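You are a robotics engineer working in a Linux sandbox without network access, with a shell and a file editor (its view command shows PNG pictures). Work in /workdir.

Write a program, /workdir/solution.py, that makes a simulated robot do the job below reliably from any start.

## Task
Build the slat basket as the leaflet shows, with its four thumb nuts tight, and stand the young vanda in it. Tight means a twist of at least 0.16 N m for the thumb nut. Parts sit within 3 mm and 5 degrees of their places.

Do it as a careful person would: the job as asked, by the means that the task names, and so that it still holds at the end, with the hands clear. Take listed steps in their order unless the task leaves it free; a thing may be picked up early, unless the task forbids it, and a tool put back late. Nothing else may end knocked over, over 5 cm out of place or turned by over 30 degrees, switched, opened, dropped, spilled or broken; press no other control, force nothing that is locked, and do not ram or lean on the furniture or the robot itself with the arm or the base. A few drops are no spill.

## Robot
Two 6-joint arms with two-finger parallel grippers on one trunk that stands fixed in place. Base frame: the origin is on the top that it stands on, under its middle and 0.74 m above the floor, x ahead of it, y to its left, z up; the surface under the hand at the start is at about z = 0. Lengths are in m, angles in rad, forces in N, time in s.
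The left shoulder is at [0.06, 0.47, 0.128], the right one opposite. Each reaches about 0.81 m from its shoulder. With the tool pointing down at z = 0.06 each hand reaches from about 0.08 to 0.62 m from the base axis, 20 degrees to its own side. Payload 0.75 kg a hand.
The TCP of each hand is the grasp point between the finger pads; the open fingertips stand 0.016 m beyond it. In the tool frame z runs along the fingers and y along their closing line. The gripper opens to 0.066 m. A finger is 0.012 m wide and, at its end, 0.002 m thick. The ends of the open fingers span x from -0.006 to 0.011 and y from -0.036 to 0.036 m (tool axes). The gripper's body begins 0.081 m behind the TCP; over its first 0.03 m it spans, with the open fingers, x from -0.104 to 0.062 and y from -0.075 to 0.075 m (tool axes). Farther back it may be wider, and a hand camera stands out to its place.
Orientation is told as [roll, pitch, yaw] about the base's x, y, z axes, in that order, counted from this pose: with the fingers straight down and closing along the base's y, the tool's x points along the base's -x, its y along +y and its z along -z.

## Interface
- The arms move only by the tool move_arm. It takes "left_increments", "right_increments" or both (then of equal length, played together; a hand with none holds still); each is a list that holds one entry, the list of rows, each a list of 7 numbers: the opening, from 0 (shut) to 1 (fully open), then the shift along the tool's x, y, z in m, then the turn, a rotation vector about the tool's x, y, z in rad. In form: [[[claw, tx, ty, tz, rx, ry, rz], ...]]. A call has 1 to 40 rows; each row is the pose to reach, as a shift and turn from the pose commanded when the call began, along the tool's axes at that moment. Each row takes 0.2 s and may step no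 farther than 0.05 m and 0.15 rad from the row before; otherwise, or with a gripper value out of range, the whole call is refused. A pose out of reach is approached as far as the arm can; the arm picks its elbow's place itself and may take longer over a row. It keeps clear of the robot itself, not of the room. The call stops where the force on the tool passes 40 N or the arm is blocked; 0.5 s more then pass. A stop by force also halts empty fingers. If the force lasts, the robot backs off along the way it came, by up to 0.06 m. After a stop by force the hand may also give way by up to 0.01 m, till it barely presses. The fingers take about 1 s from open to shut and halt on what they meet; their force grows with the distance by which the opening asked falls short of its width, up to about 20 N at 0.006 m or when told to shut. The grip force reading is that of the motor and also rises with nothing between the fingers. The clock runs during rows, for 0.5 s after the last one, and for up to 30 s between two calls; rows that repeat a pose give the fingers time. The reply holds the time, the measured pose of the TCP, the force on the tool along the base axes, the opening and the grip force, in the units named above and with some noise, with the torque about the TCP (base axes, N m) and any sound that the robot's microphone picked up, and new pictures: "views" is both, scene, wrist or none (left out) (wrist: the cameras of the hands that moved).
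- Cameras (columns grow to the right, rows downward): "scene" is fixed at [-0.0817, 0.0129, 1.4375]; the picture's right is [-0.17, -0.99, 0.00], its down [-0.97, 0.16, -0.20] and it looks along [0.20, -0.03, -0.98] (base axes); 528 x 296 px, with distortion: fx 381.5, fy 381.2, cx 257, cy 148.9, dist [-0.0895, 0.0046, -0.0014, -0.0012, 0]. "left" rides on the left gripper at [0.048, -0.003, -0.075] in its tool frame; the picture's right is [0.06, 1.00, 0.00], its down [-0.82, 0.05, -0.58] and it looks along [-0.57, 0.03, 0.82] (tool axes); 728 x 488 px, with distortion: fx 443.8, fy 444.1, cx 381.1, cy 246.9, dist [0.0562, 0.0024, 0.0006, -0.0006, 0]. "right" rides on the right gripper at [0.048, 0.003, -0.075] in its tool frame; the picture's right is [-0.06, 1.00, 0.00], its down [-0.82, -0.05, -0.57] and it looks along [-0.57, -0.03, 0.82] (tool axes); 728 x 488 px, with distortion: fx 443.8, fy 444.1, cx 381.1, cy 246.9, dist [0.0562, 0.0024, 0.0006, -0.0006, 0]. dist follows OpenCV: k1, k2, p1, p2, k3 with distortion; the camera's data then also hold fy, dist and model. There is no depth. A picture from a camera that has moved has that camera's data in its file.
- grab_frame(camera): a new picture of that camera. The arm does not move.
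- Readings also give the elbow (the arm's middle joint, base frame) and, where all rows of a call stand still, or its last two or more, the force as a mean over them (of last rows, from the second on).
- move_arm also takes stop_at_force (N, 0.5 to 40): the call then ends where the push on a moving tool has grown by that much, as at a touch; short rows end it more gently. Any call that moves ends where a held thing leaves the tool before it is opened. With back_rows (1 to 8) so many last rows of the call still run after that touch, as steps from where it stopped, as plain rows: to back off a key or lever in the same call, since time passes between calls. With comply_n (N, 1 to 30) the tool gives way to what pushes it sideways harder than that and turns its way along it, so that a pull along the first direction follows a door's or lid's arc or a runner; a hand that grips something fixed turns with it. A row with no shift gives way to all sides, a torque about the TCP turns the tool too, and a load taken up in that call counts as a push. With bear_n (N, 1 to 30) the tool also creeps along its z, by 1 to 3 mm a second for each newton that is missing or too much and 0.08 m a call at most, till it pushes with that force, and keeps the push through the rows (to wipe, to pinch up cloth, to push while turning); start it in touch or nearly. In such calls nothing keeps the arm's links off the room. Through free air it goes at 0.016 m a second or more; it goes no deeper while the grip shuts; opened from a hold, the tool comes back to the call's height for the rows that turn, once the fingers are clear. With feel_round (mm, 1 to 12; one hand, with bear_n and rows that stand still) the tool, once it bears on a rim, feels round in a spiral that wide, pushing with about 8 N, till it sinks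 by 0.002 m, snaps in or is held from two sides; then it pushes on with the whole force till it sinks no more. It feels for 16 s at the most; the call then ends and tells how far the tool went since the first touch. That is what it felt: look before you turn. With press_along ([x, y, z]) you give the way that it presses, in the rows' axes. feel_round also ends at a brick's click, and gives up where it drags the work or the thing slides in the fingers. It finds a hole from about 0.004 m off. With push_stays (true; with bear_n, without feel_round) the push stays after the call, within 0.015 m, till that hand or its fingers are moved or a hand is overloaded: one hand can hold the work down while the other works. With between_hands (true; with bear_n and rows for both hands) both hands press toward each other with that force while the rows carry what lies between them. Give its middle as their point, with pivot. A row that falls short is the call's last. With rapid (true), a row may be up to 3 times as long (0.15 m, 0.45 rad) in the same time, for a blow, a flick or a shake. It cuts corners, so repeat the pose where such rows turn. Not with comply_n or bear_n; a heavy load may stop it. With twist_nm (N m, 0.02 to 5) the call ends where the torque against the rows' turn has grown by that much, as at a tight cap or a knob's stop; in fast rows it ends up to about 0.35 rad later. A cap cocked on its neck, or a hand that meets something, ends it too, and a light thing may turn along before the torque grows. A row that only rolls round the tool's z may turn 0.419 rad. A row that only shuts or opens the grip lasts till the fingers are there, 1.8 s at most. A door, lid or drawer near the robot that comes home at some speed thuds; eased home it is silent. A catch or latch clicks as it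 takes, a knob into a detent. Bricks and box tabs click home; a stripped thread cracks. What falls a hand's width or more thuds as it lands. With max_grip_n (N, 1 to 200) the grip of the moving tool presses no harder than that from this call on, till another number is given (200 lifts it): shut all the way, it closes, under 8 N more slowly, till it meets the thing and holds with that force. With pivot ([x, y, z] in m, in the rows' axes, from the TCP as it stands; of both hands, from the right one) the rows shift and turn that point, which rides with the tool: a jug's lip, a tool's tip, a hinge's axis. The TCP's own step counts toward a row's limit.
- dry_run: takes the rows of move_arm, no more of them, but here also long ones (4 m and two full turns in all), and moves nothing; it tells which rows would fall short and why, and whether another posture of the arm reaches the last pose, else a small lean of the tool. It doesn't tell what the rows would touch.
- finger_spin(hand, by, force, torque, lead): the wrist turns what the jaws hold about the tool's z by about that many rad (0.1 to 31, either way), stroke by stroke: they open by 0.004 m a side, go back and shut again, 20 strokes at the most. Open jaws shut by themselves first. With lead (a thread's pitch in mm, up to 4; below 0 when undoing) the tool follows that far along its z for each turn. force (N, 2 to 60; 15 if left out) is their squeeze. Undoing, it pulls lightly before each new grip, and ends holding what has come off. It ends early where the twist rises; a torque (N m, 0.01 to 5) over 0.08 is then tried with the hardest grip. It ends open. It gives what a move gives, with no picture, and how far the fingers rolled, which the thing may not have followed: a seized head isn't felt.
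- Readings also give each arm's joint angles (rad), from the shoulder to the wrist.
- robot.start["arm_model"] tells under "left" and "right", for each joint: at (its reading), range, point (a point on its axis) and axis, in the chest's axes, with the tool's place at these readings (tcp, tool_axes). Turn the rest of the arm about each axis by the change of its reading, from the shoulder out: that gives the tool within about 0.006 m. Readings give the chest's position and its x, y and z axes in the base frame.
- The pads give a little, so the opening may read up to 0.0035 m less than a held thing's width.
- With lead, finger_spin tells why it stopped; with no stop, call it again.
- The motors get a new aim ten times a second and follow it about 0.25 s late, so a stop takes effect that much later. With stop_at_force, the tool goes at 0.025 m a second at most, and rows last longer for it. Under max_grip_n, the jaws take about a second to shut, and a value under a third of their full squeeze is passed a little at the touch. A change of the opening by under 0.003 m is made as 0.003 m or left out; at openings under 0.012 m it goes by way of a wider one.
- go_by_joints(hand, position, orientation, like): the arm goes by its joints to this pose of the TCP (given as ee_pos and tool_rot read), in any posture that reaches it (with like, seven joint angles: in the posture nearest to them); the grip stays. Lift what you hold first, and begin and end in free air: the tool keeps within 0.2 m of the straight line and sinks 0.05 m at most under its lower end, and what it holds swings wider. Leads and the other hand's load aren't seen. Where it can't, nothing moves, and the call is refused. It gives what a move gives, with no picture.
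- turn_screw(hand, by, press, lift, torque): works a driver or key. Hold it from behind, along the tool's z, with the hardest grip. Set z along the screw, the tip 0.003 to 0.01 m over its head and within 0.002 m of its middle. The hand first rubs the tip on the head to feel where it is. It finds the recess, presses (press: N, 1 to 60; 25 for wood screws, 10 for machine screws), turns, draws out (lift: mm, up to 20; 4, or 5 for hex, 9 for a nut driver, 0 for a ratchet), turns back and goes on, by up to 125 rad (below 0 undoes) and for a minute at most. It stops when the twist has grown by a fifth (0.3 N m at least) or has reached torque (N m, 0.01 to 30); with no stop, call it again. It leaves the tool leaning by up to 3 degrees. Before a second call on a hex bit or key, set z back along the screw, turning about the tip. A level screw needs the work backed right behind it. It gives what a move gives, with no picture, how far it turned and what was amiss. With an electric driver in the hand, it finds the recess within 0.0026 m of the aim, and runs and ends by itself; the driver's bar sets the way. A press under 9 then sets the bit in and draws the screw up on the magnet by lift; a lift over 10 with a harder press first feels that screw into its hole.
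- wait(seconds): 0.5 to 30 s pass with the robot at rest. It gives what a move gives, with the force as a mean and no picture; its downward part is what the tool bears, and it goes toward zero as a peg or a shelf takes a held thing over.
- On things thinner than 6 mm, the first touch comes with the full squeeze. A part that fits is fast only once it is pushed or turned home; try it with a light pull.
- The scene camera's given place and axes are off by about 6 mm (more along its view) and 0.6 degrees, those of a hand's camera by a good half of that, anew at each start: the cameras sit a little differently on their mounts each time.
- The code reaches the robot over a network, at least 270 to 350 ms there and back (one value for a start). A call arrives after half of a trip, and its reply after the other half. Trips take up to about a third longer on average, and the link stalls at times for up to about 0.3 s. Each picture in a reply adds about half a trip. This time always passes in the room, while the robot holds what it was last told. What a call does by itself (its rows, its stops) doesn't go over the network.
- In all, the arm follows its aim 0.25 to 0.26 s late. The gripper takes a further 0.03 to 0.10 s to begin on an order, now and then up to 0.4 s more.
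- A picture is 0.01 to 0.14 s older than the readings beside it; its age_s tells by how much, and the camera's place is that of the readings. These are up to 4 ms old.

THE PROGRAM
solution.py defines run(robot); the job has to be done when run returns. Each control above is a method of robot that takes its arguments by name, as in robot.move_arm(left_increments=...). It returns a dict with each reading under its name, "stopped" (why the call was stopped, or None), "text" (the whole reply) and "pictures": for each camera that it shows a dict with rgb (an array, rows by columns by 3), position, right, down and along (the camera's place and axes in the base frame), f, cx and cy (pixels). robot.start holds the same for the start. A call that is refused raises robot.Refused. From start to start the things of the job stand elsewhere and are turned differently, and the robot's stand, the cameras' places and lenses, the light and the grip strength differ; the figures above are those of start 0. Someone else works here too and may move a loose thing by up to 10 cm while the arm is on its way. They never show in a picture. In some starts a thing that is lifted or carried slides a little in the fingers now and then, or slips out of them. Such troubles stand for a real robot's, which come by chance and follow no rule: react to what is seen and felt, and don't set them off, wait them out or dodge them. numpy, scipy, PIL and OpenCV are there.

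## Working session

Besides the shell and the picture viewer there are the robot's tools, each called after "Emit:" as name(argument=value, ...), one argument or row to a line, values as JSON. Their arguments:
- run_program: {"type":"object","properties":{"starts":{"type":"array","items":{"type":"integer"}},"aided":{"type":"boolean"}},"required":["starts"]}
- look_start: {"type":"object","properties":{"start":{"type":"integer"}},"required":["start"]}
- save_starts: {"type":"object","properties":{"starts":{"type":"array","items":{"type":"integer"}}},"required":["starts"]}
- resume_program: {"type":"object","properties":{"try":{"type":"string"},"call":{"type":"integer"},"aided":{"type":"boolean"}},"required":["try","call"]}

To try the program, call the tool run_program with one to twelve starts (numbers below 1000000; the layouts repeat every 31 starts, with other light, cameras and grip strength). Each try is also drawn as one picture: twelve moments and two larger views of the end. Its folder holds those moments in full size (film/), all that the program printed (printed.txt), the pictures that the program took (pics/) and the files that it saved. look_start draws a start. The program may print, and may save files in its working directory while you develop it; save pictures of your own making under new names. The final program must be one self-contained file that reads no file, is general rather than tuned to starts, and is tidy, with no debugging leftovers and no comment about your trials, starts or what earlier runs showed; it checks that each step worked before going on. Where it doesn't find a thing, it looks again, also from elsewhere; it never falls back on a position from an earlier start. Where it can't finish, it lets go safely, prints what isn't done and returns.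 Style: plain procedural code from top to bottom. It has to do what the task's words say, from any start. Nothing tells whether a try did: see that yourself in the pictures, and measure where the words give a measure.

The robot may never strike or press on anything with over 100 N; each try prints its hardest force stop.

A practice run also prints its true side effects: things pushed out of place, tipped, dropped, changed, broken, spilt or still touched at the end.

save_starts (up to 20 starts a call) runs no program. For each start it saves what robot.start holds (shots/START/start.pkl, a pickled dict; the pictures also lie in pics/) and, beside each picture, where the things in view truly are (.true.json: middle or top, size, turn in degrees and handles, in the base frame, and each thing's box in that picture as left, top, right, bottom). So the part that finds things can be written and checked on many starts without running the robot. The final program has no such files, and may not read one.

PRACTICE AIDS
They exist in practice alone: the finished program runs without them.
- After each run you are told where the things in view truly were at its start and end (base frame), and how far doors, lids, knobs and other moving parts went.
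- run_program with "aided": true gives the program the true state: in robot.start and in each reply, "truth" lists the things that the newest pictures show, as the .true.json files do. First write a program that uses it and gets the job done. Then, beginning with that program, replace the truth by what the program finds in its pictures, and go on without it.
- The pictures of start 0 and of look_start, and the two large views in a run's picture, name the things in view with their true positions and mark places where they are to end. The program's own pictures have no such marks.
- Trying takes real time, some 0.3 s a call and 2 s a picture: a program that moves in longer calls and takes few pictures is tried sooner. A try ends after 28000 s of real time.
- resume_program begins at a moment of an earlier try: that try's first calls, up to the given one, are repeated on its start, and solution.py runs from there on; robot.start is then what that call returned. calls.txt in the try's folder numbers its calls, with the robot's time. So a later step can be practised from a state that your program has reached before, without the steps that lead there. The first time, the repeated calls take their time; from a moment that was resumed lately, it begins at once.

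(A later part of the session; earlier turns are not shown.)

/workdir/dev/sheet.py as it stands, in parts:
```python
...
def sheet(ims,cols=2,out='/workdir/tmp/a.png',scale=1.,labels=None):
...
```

View /workdir/tmp/a.png

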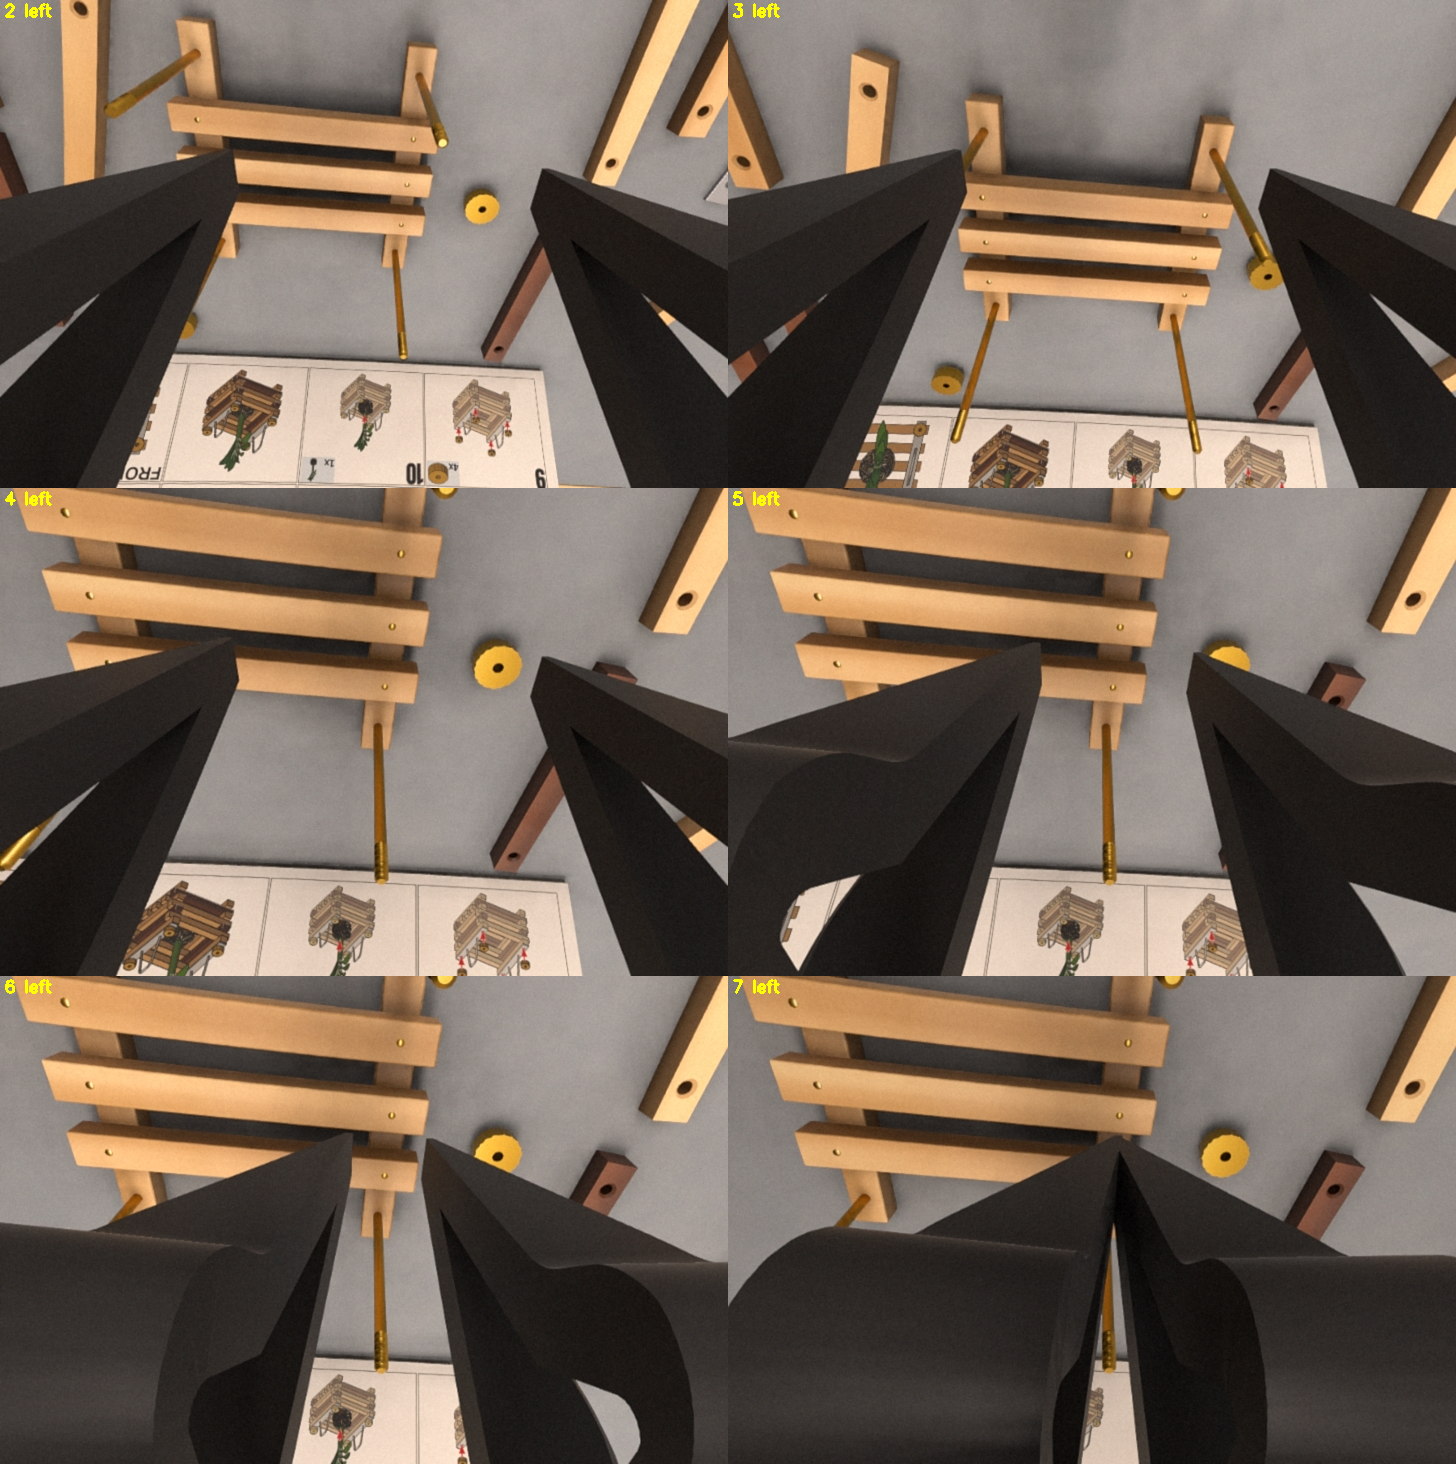

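View /workdir/tmp/b.png

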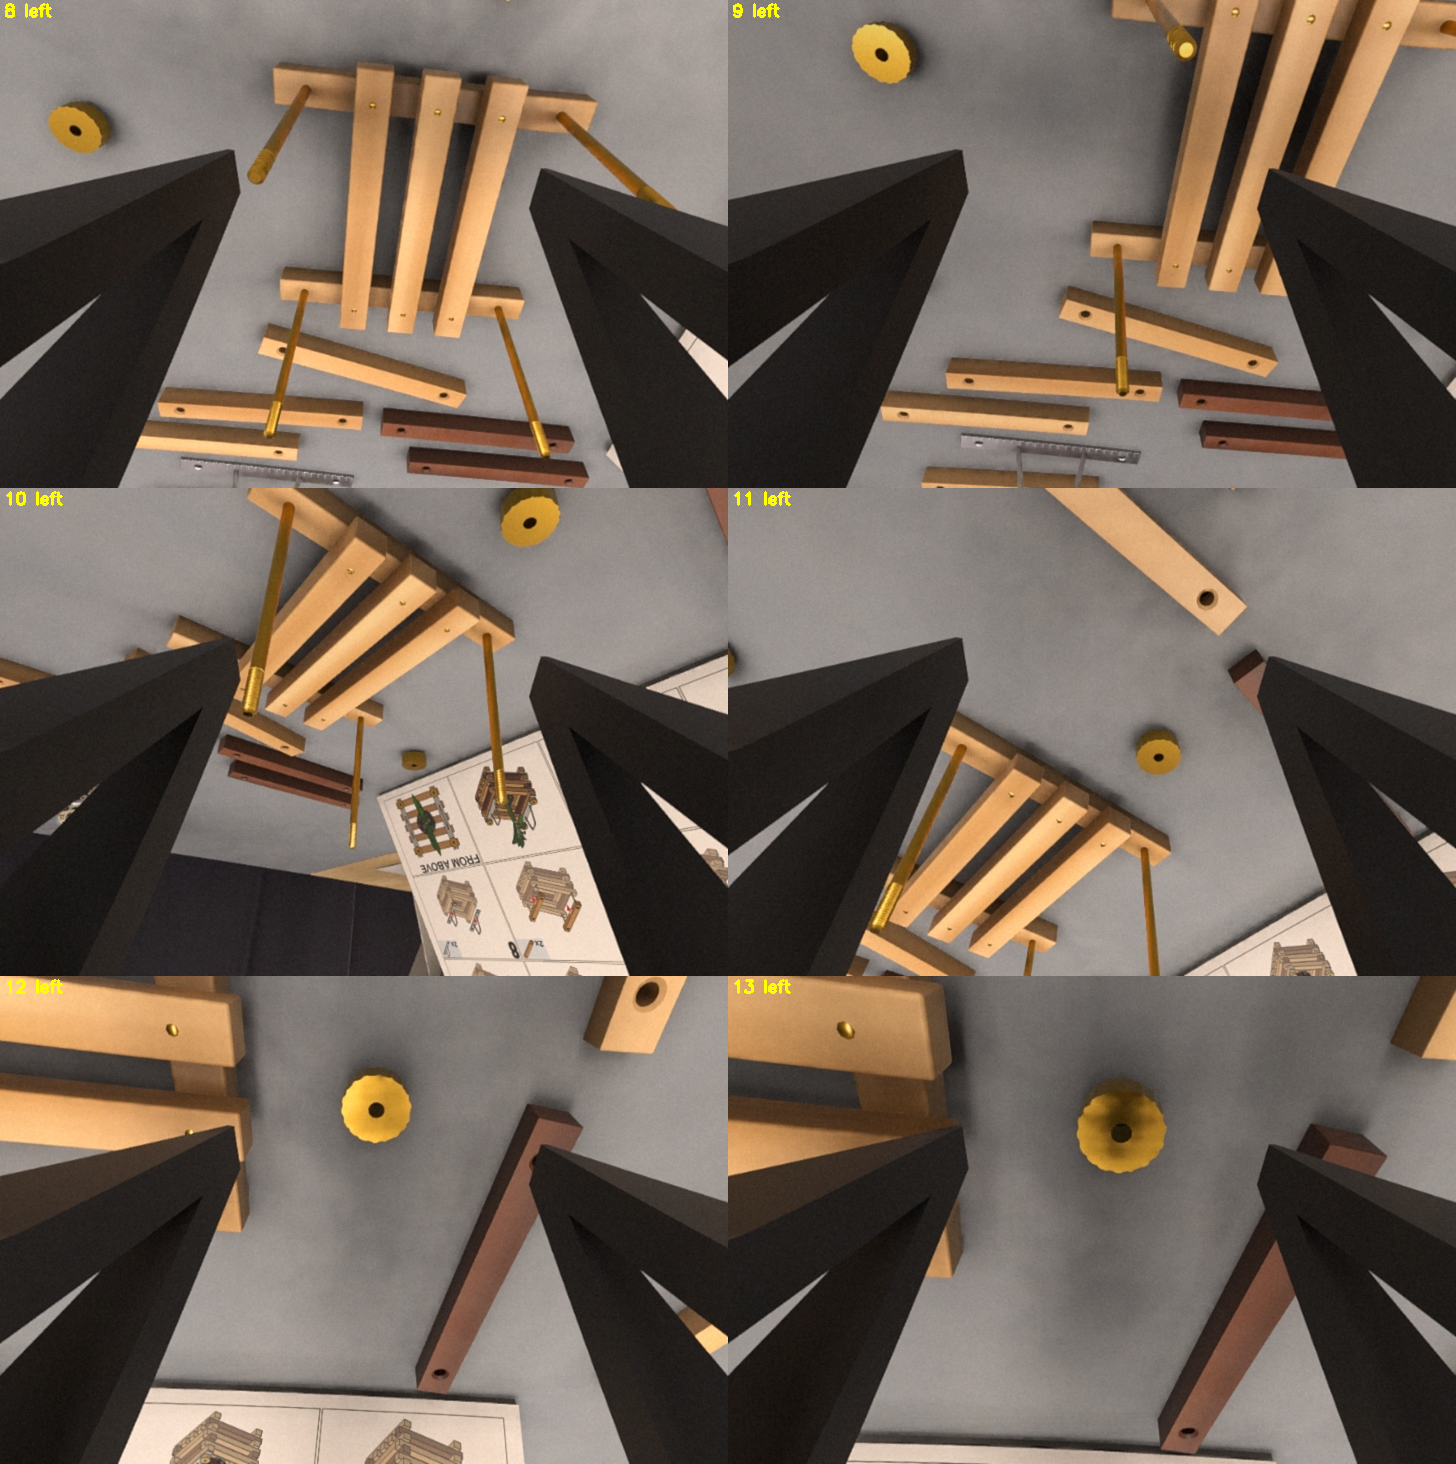

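View /workdir/tmp/c.png

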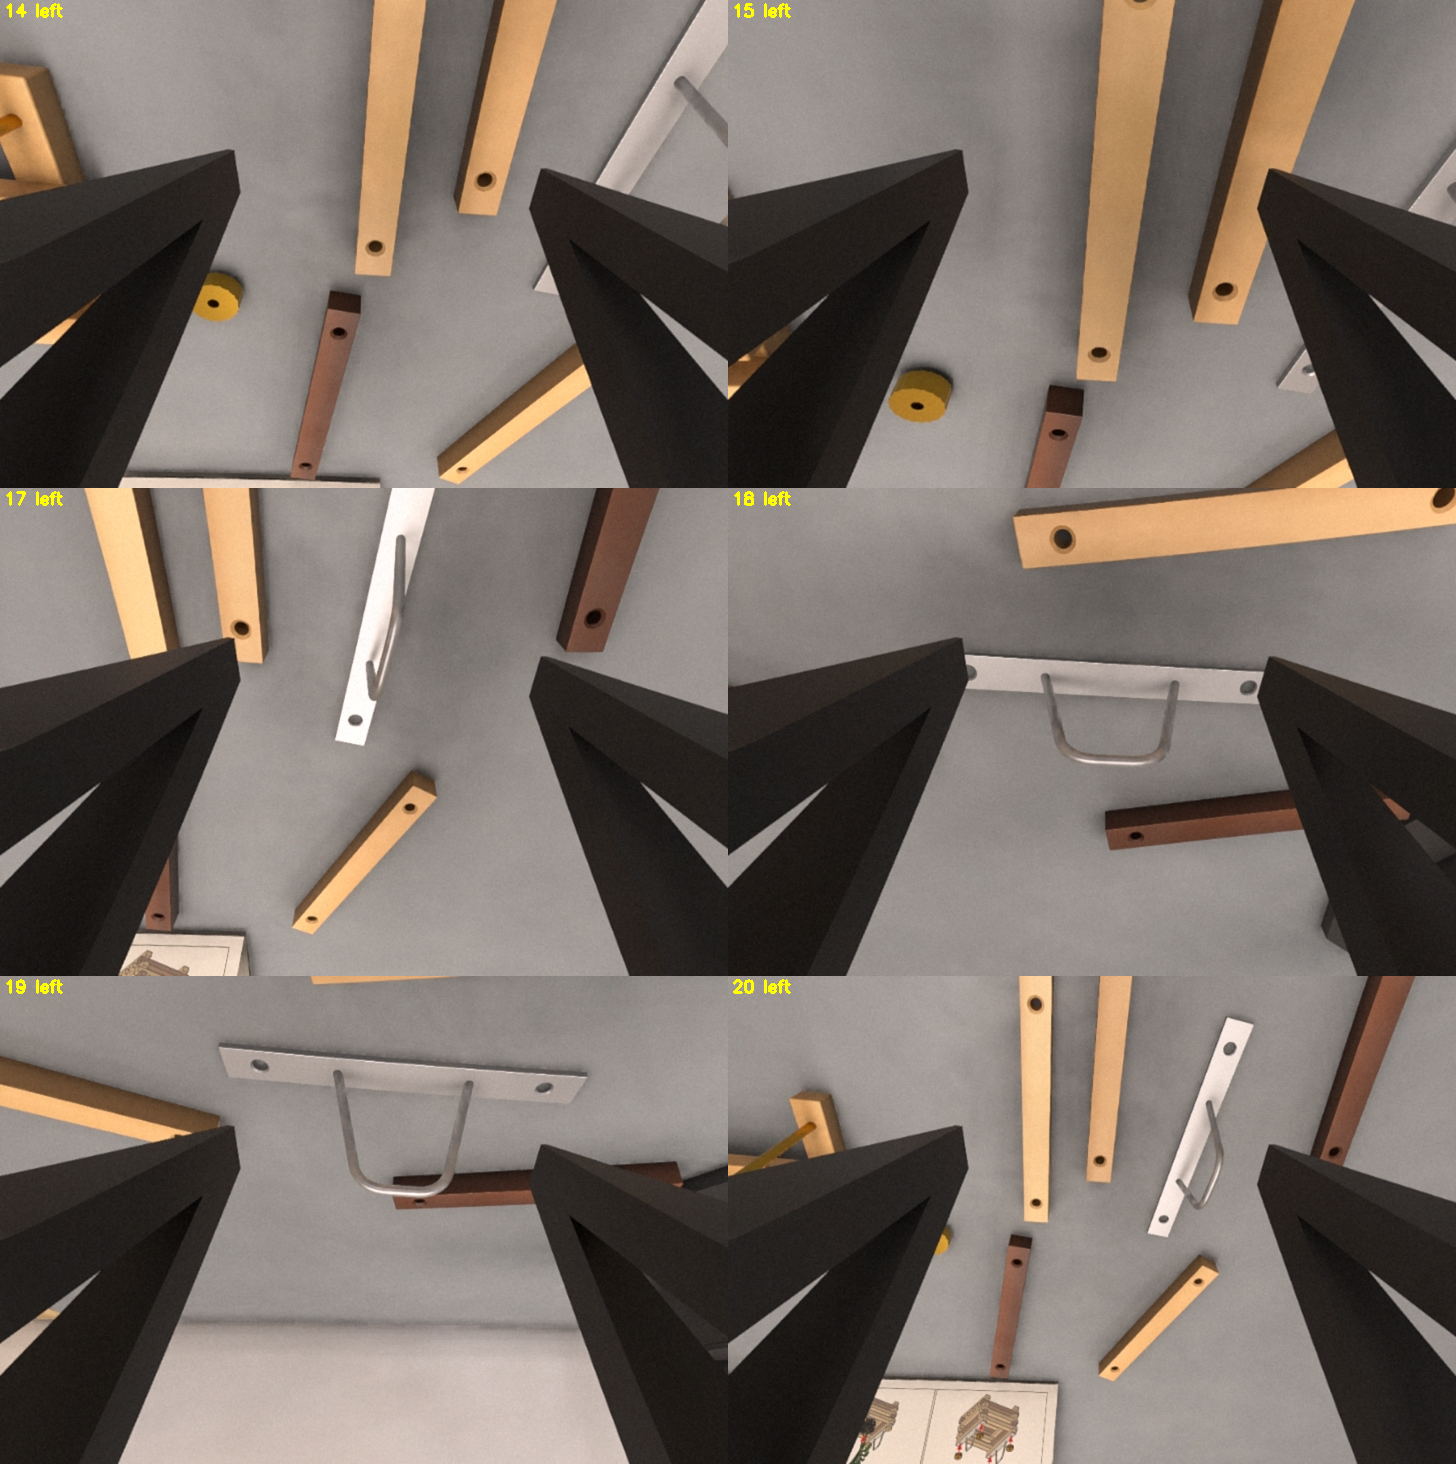

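View /workdir/tmp/d.png

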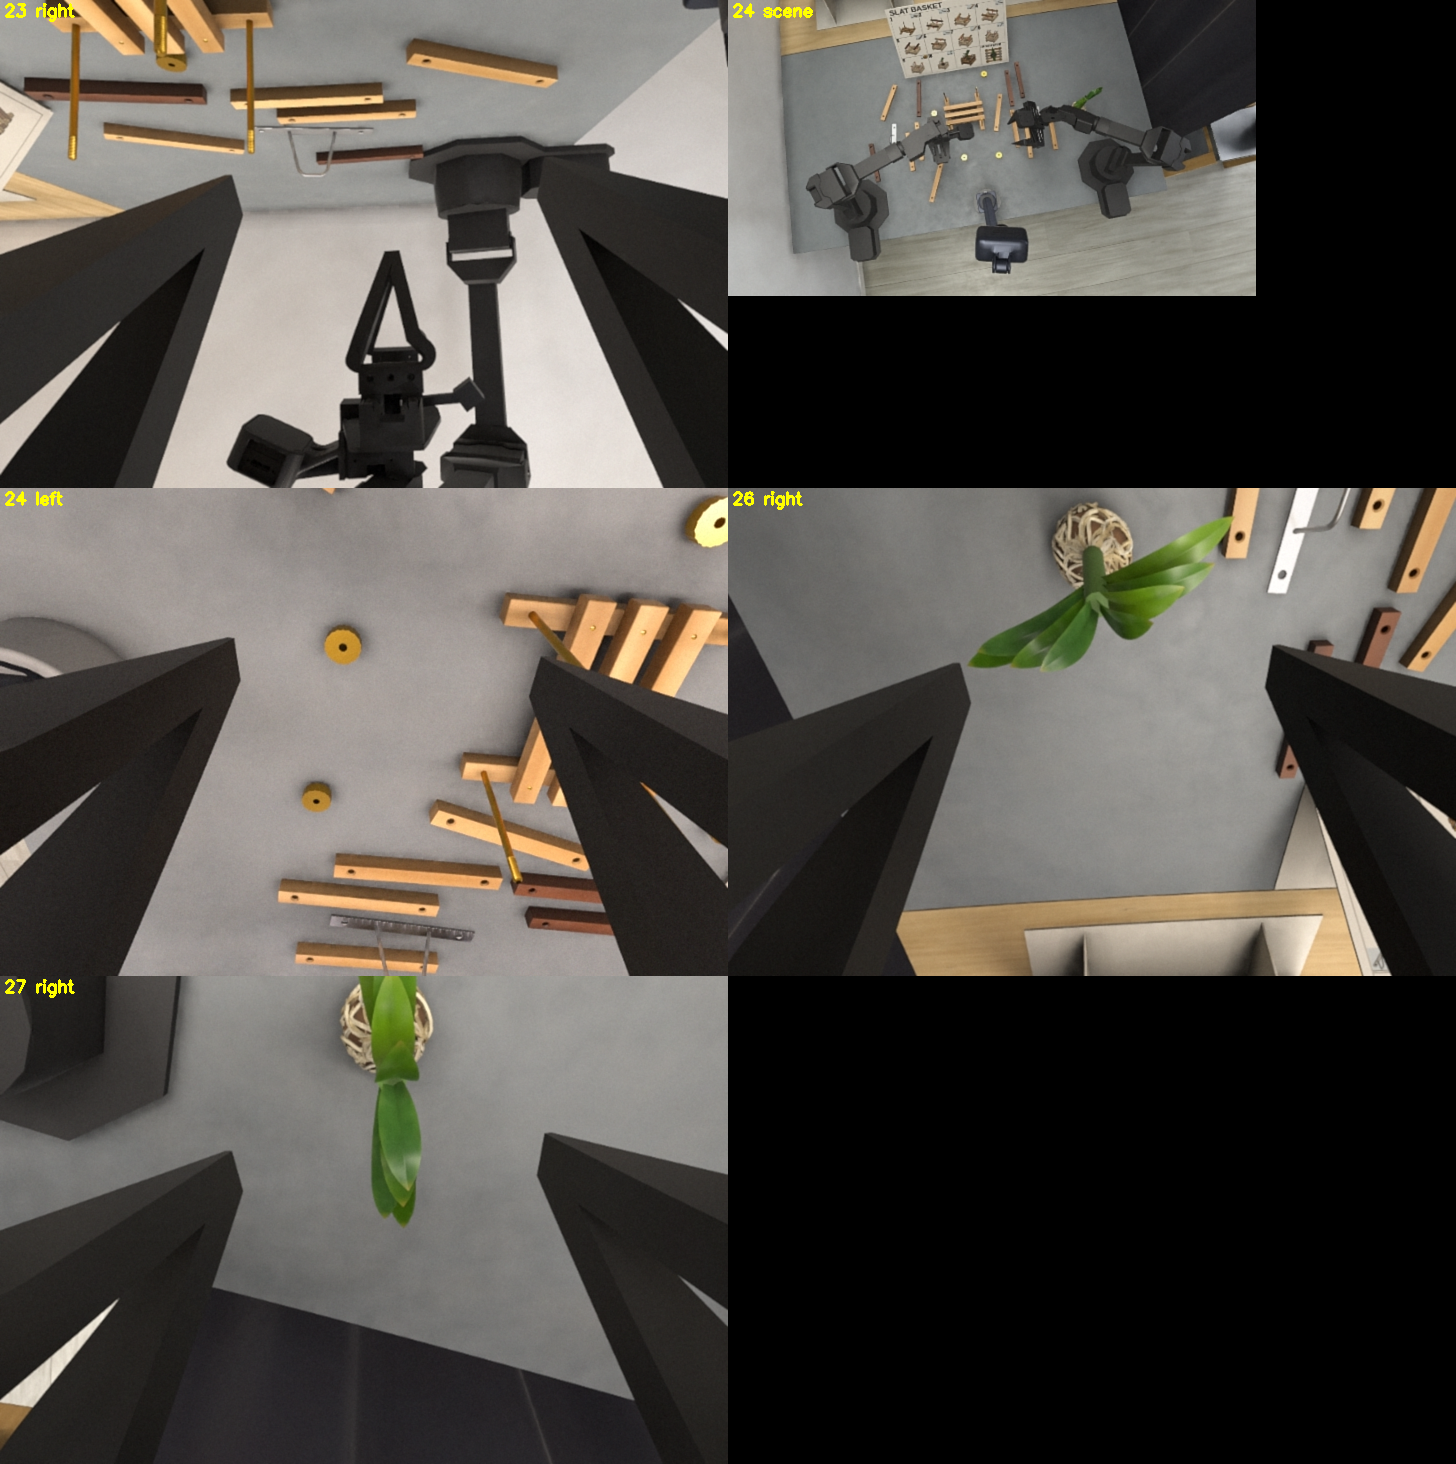

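View /workdir/tmp/e.png

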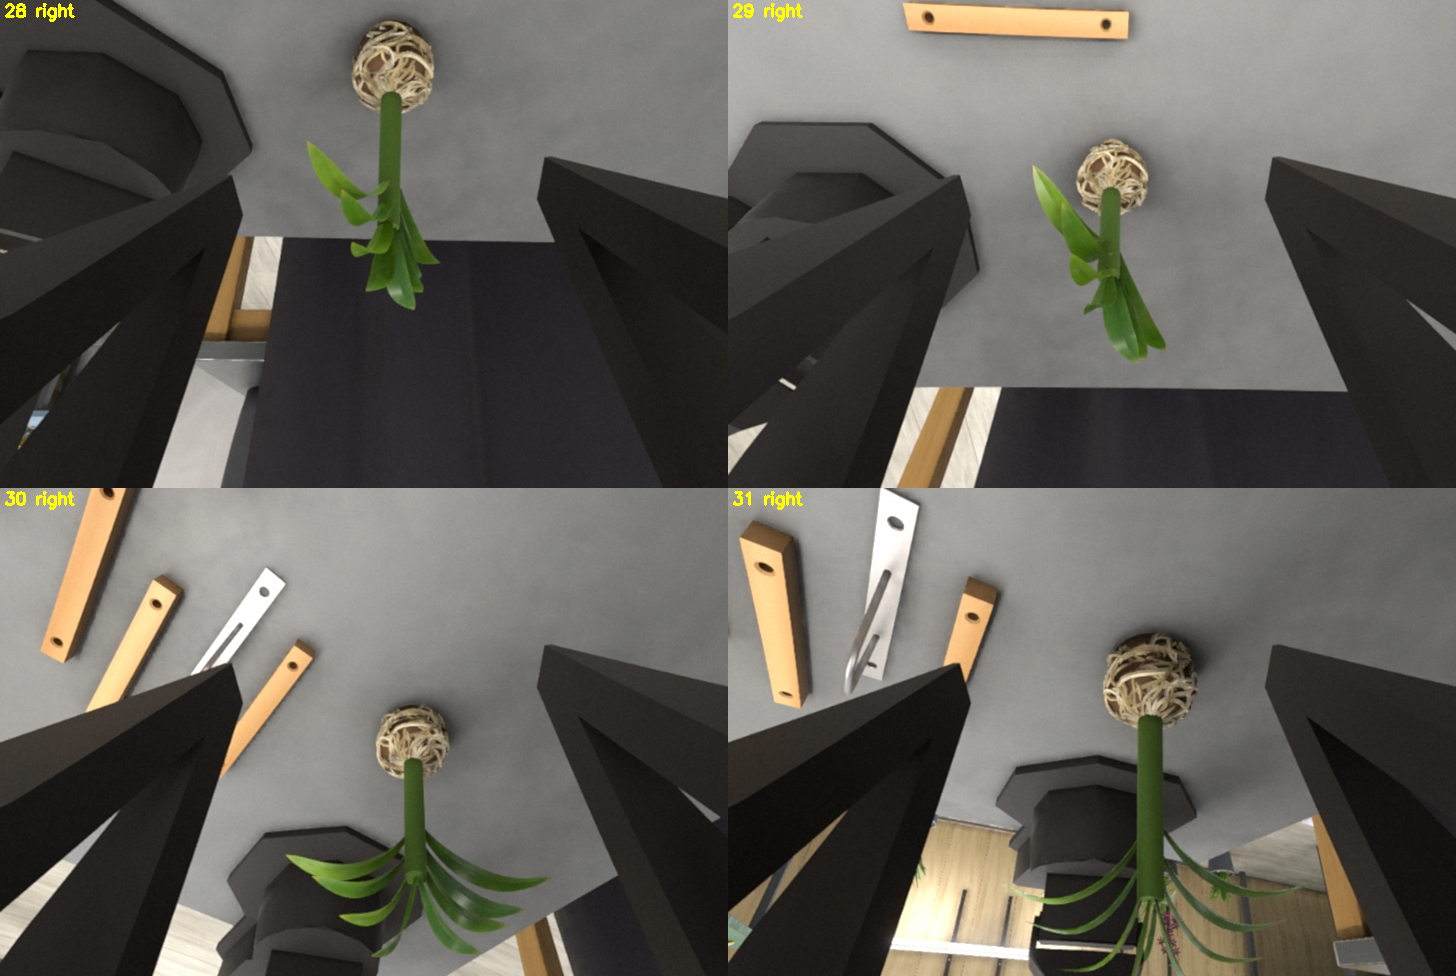

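```bash
cd /workdir; cat > dev/geo.py <<'E'
import numpy as np, cv2, pickle
from scipy.spatial.transform import Rotation as Rot
R0=np.diag([-1.,1,-1])
def rot(rpy): return Rot.from_euler('xyz',rpy).as_matrix()@R0
def T_(R,p):
    T=np.eye(4); T[:3,:3]=R; T[:3,3]=p; return T
def inv(T): return T_(T[:3,:3].T,-T[:3,:3].T@T[:3,3])
def ap(T,P): return np.asarray(P)@T[:3,:3].T+T[:3,3]
def rv(v): return cv2.Rodrigues(np.asarray(v,float))[0]
def logR(R): return Rot.from_matrix(R).as_rotvec()
def Tz(x,y,z,a): return T_(rv([0,0,a]),[x,y,z])
def camT(p):
    R=np.array([p['right'],p['down'],p['along']]).T; u,_,v=np.linalg.svd(R); return T_(u@v,p['position'])
def Kof(p): return np.array([[p['f'],0,p['cx']],[0,p['fy'],p['cy']],[0,0,1.]])
def projc(p,P):
    P=np.asarray(P); x=P[...,0]/P[...,2]; y=P[...,1]/P[...,2]; k1,k2,p1,p2,k3=p['dist']; r=x*x+y*y
    s=1+r*(k1+r*(k2+r*k3))
    return np.stack([p['f']*(x*s+2*p1*x*y+p2*(r+2*x*x))+p['cx'],p['fy']*(y*s+p1*(r+2*y*y)+2*p2*x*y)+p['cy']],-1)
def proj(p,P,T=None): return projc(p,ap(inv(camT(p) if T is None else T),P))
def rays(p,uv):
    q=cv2.undistortPoints(np.asarray(uv,float).reshape(-1,1,2),Kof(p),np.array(p['dist'],float)).reshape(-1,2)
    return np.c_[q,np.ones(len(q))]
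def onplane(p,uv,z,T=None):
    T=camT(p) if T is None else T; d=rays(p,uv)@T[:3,:3].T
    return T[:3,3]+d*((z-T[2,3])/d[:,2])[:,None]
def load(run): return pickle.load(open(f'/workdir/runs/{run}/log.pkl','rb'))
E
cat > tmp/t.py <<'E'
import sys; sys.path.insert(0,'dev')
from geo import *; from sheet import sheet
L=load('005_start0')
print(L[2][1]['truth'])
tr=L[0][1]['truth']
ims=[];lab=[]
for k in [0,8,14,20,24,26]:
  for c,p in L[k][1]['pictures'].items():
    if c=='scene': continue
    im=p['rgb'].copy()
    for t in tr if isinstance(tr,list) else tr['things']:
        if 'slat' in t['name']:
            T=Tz(*t['centre'],np.radians(t['yaw']))
            P=ap(T,[[.075,.008,.007],[.075,-.008,.007],[-.075,-.008,.007],[-.075,.008,.007]])
            Q=ap(inv(camT(p)),P)
            if Q[:,2].min()<.05 or np.abs(Q[:,:2]/Q[:,2:]).max()>1.5: continue
            cv2.polylines(im,[np.int32(proj(p,P))],True,(0,255,255),1)
    ims.append(im);lab.append(k)
sheet(ims[:6],labels=lab)
E
python3 tmp/t.py | cut -c1-600
```

```text
[{'name': 'dark slat', 'centre': [0.456, -0.209, 0.007], 'size': [0.15, 0.016, 0.014], 'yaw': -1.0, 'tilt': 0, 'foot_top_z': [0.0, 0.014]}, {'name': 'dark slat', 'centre': [0.429, -0.162, 0.007], 'size': [0.15, 0.016, 0.014], 'yaw': -1.0, 'tilt': 0, 'foot_top_z': [0.0, 0.014]}, {'name': 'pale slat', 'centre': [0.45, 0.315, 0.007], 'size': [0.15, 0.016, 0.014], 'yaw': 154.0, 'tilt': 0, 'foot_top_z': [0.0, 0.014]}, {'name': 'pale slat', 'centre': [0.275, 0.216, 0.007], 'size': [0.15, 0.016, 0.014], 'yaw': 0.0, 'tilt': 0, 'foot_top_z': [0.0, 0.014]}, {'name': 'pale slat', 'centre': [0.337, -0.1, 
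```

View /workdir/tmp/a.png

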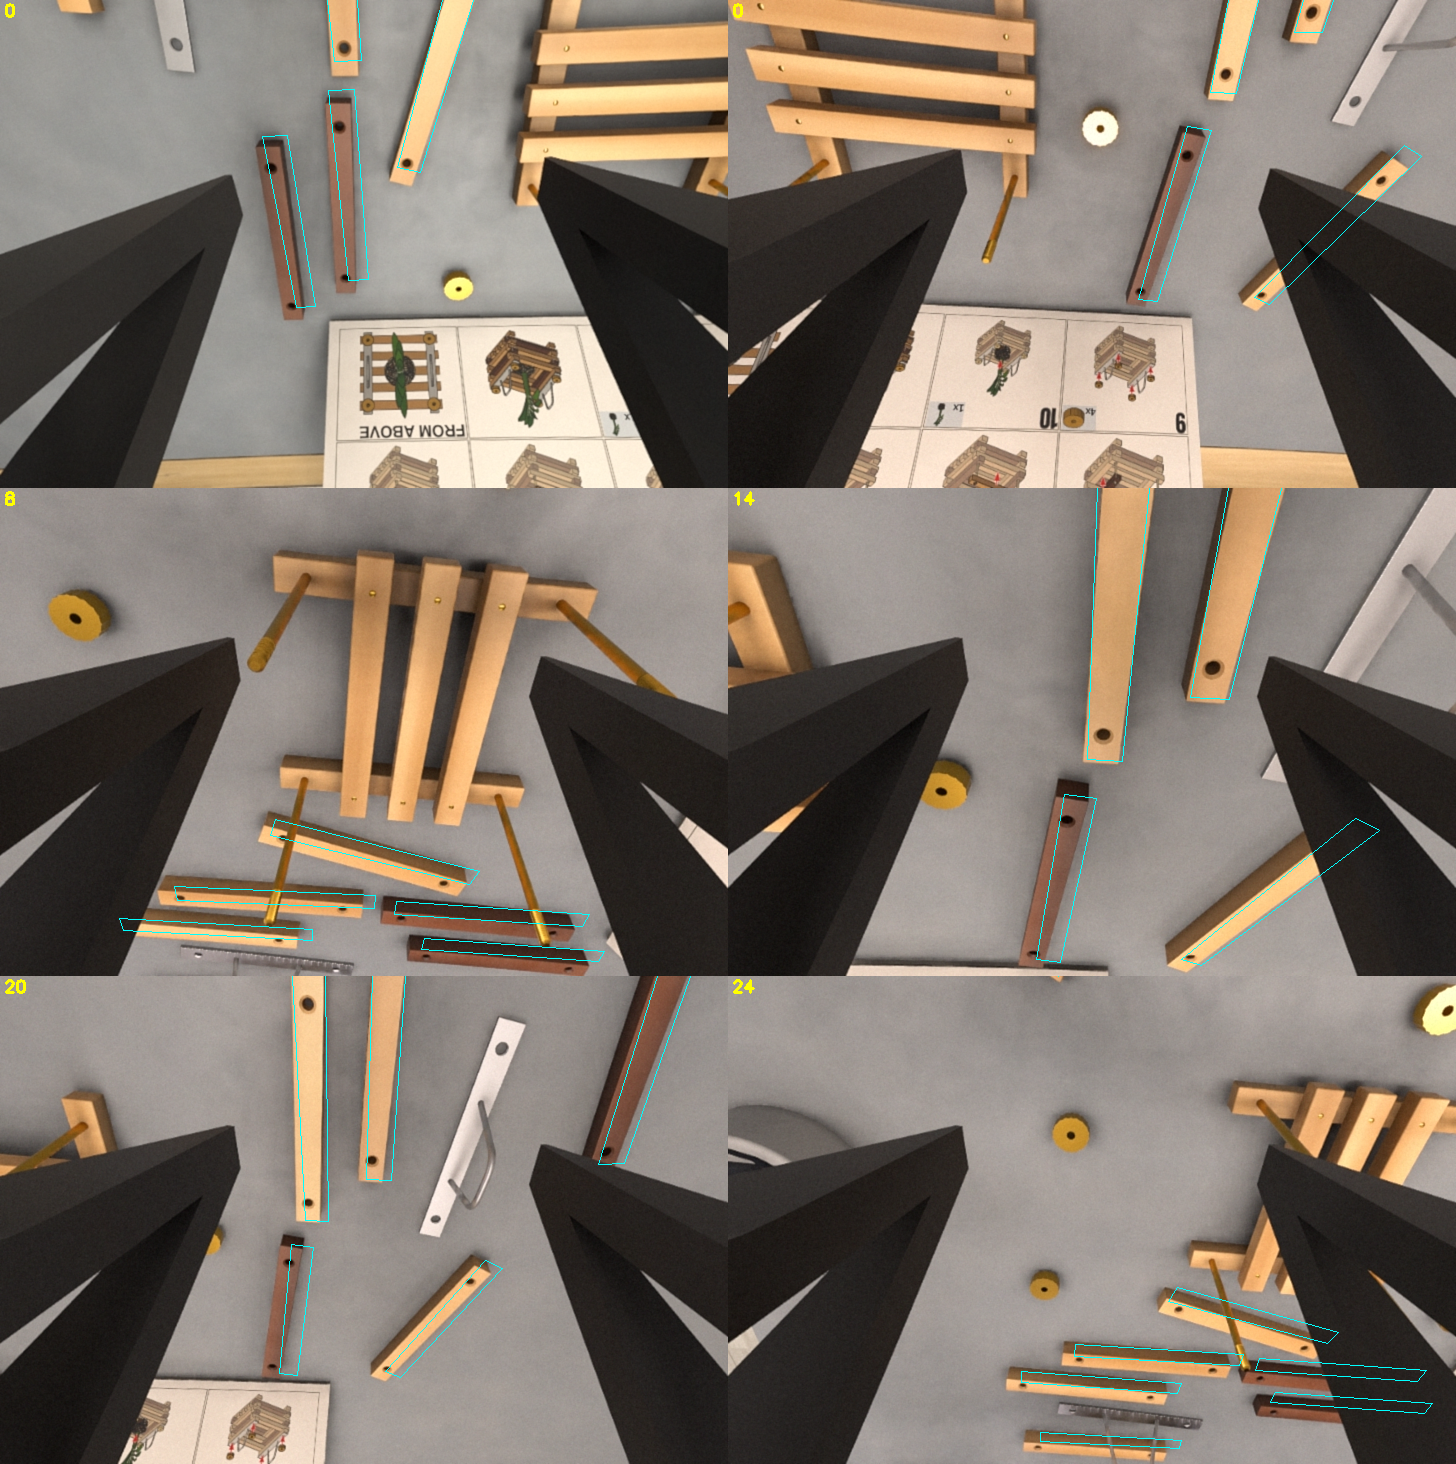

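```bash
cd /workdir; cat > tmp/t.py <<'E'
import sys; sys.path.insert(0,'dev')
from geo import *; from sheet import sheet
L=load('005_start0')
def crop(k,c,x,y,w=120,h=90,s=6):
    im=L[k][1]['pictures'][c]['rgb']; return cv2.resize(im[y:y+h,x:x+w],None,fx=s,fy=s,interpolation=cv2.INTER_CUBIC)
sheet([crop(4,'left',320,320),crop(9,'left',400,0),crop(10,'left',200,160),crop(18,'left',270,5),crop(19,'left',210,50),crop(13,'left',335,110)])
# rough measures
p=L[8][1]['pictures']['left']
for nm,uv,z in [('rod feet',[(306,90),(562,116),(304,291),(499,309)],.014),('pins',[(372,105),(437,112),(502,118),(353,310),(402,315),(451,319)],.028),('runner',[(274,72),(273,101),(597,102),(590,133)],.014)]:
    print(nm,np.round(onplane(p,uv,z),4))
E
python3 tmp/t.py
```

```text
rod feet [[ 0.2928  0.0871  0.014 ]
 [ 0.415   0.0823  0.014 ]
 [ 0.2872 -0.0352  0.014 ]
 [ 0.4111 -0.0416  0.014 ]]
pins [[ 0.324   0.0864  0.028 ]
 [ 0.3533  0.0851  0.028 ]
 [ 0.3828  0.0841  0.028 ]
 [ 0.3186 -0.0363  0.028 ]
 [ 0.3484 -0.0383  0.028 ]
 [ 0.3783 -0.0394  0.028 ]]
runner [[0.2786 0.094  0.014 ]
 [0.277  0.0809 0.014 ]
 [0.4291 0.0895 0.014 ]
 [0.4308 0.0748 0.014 ]]
```

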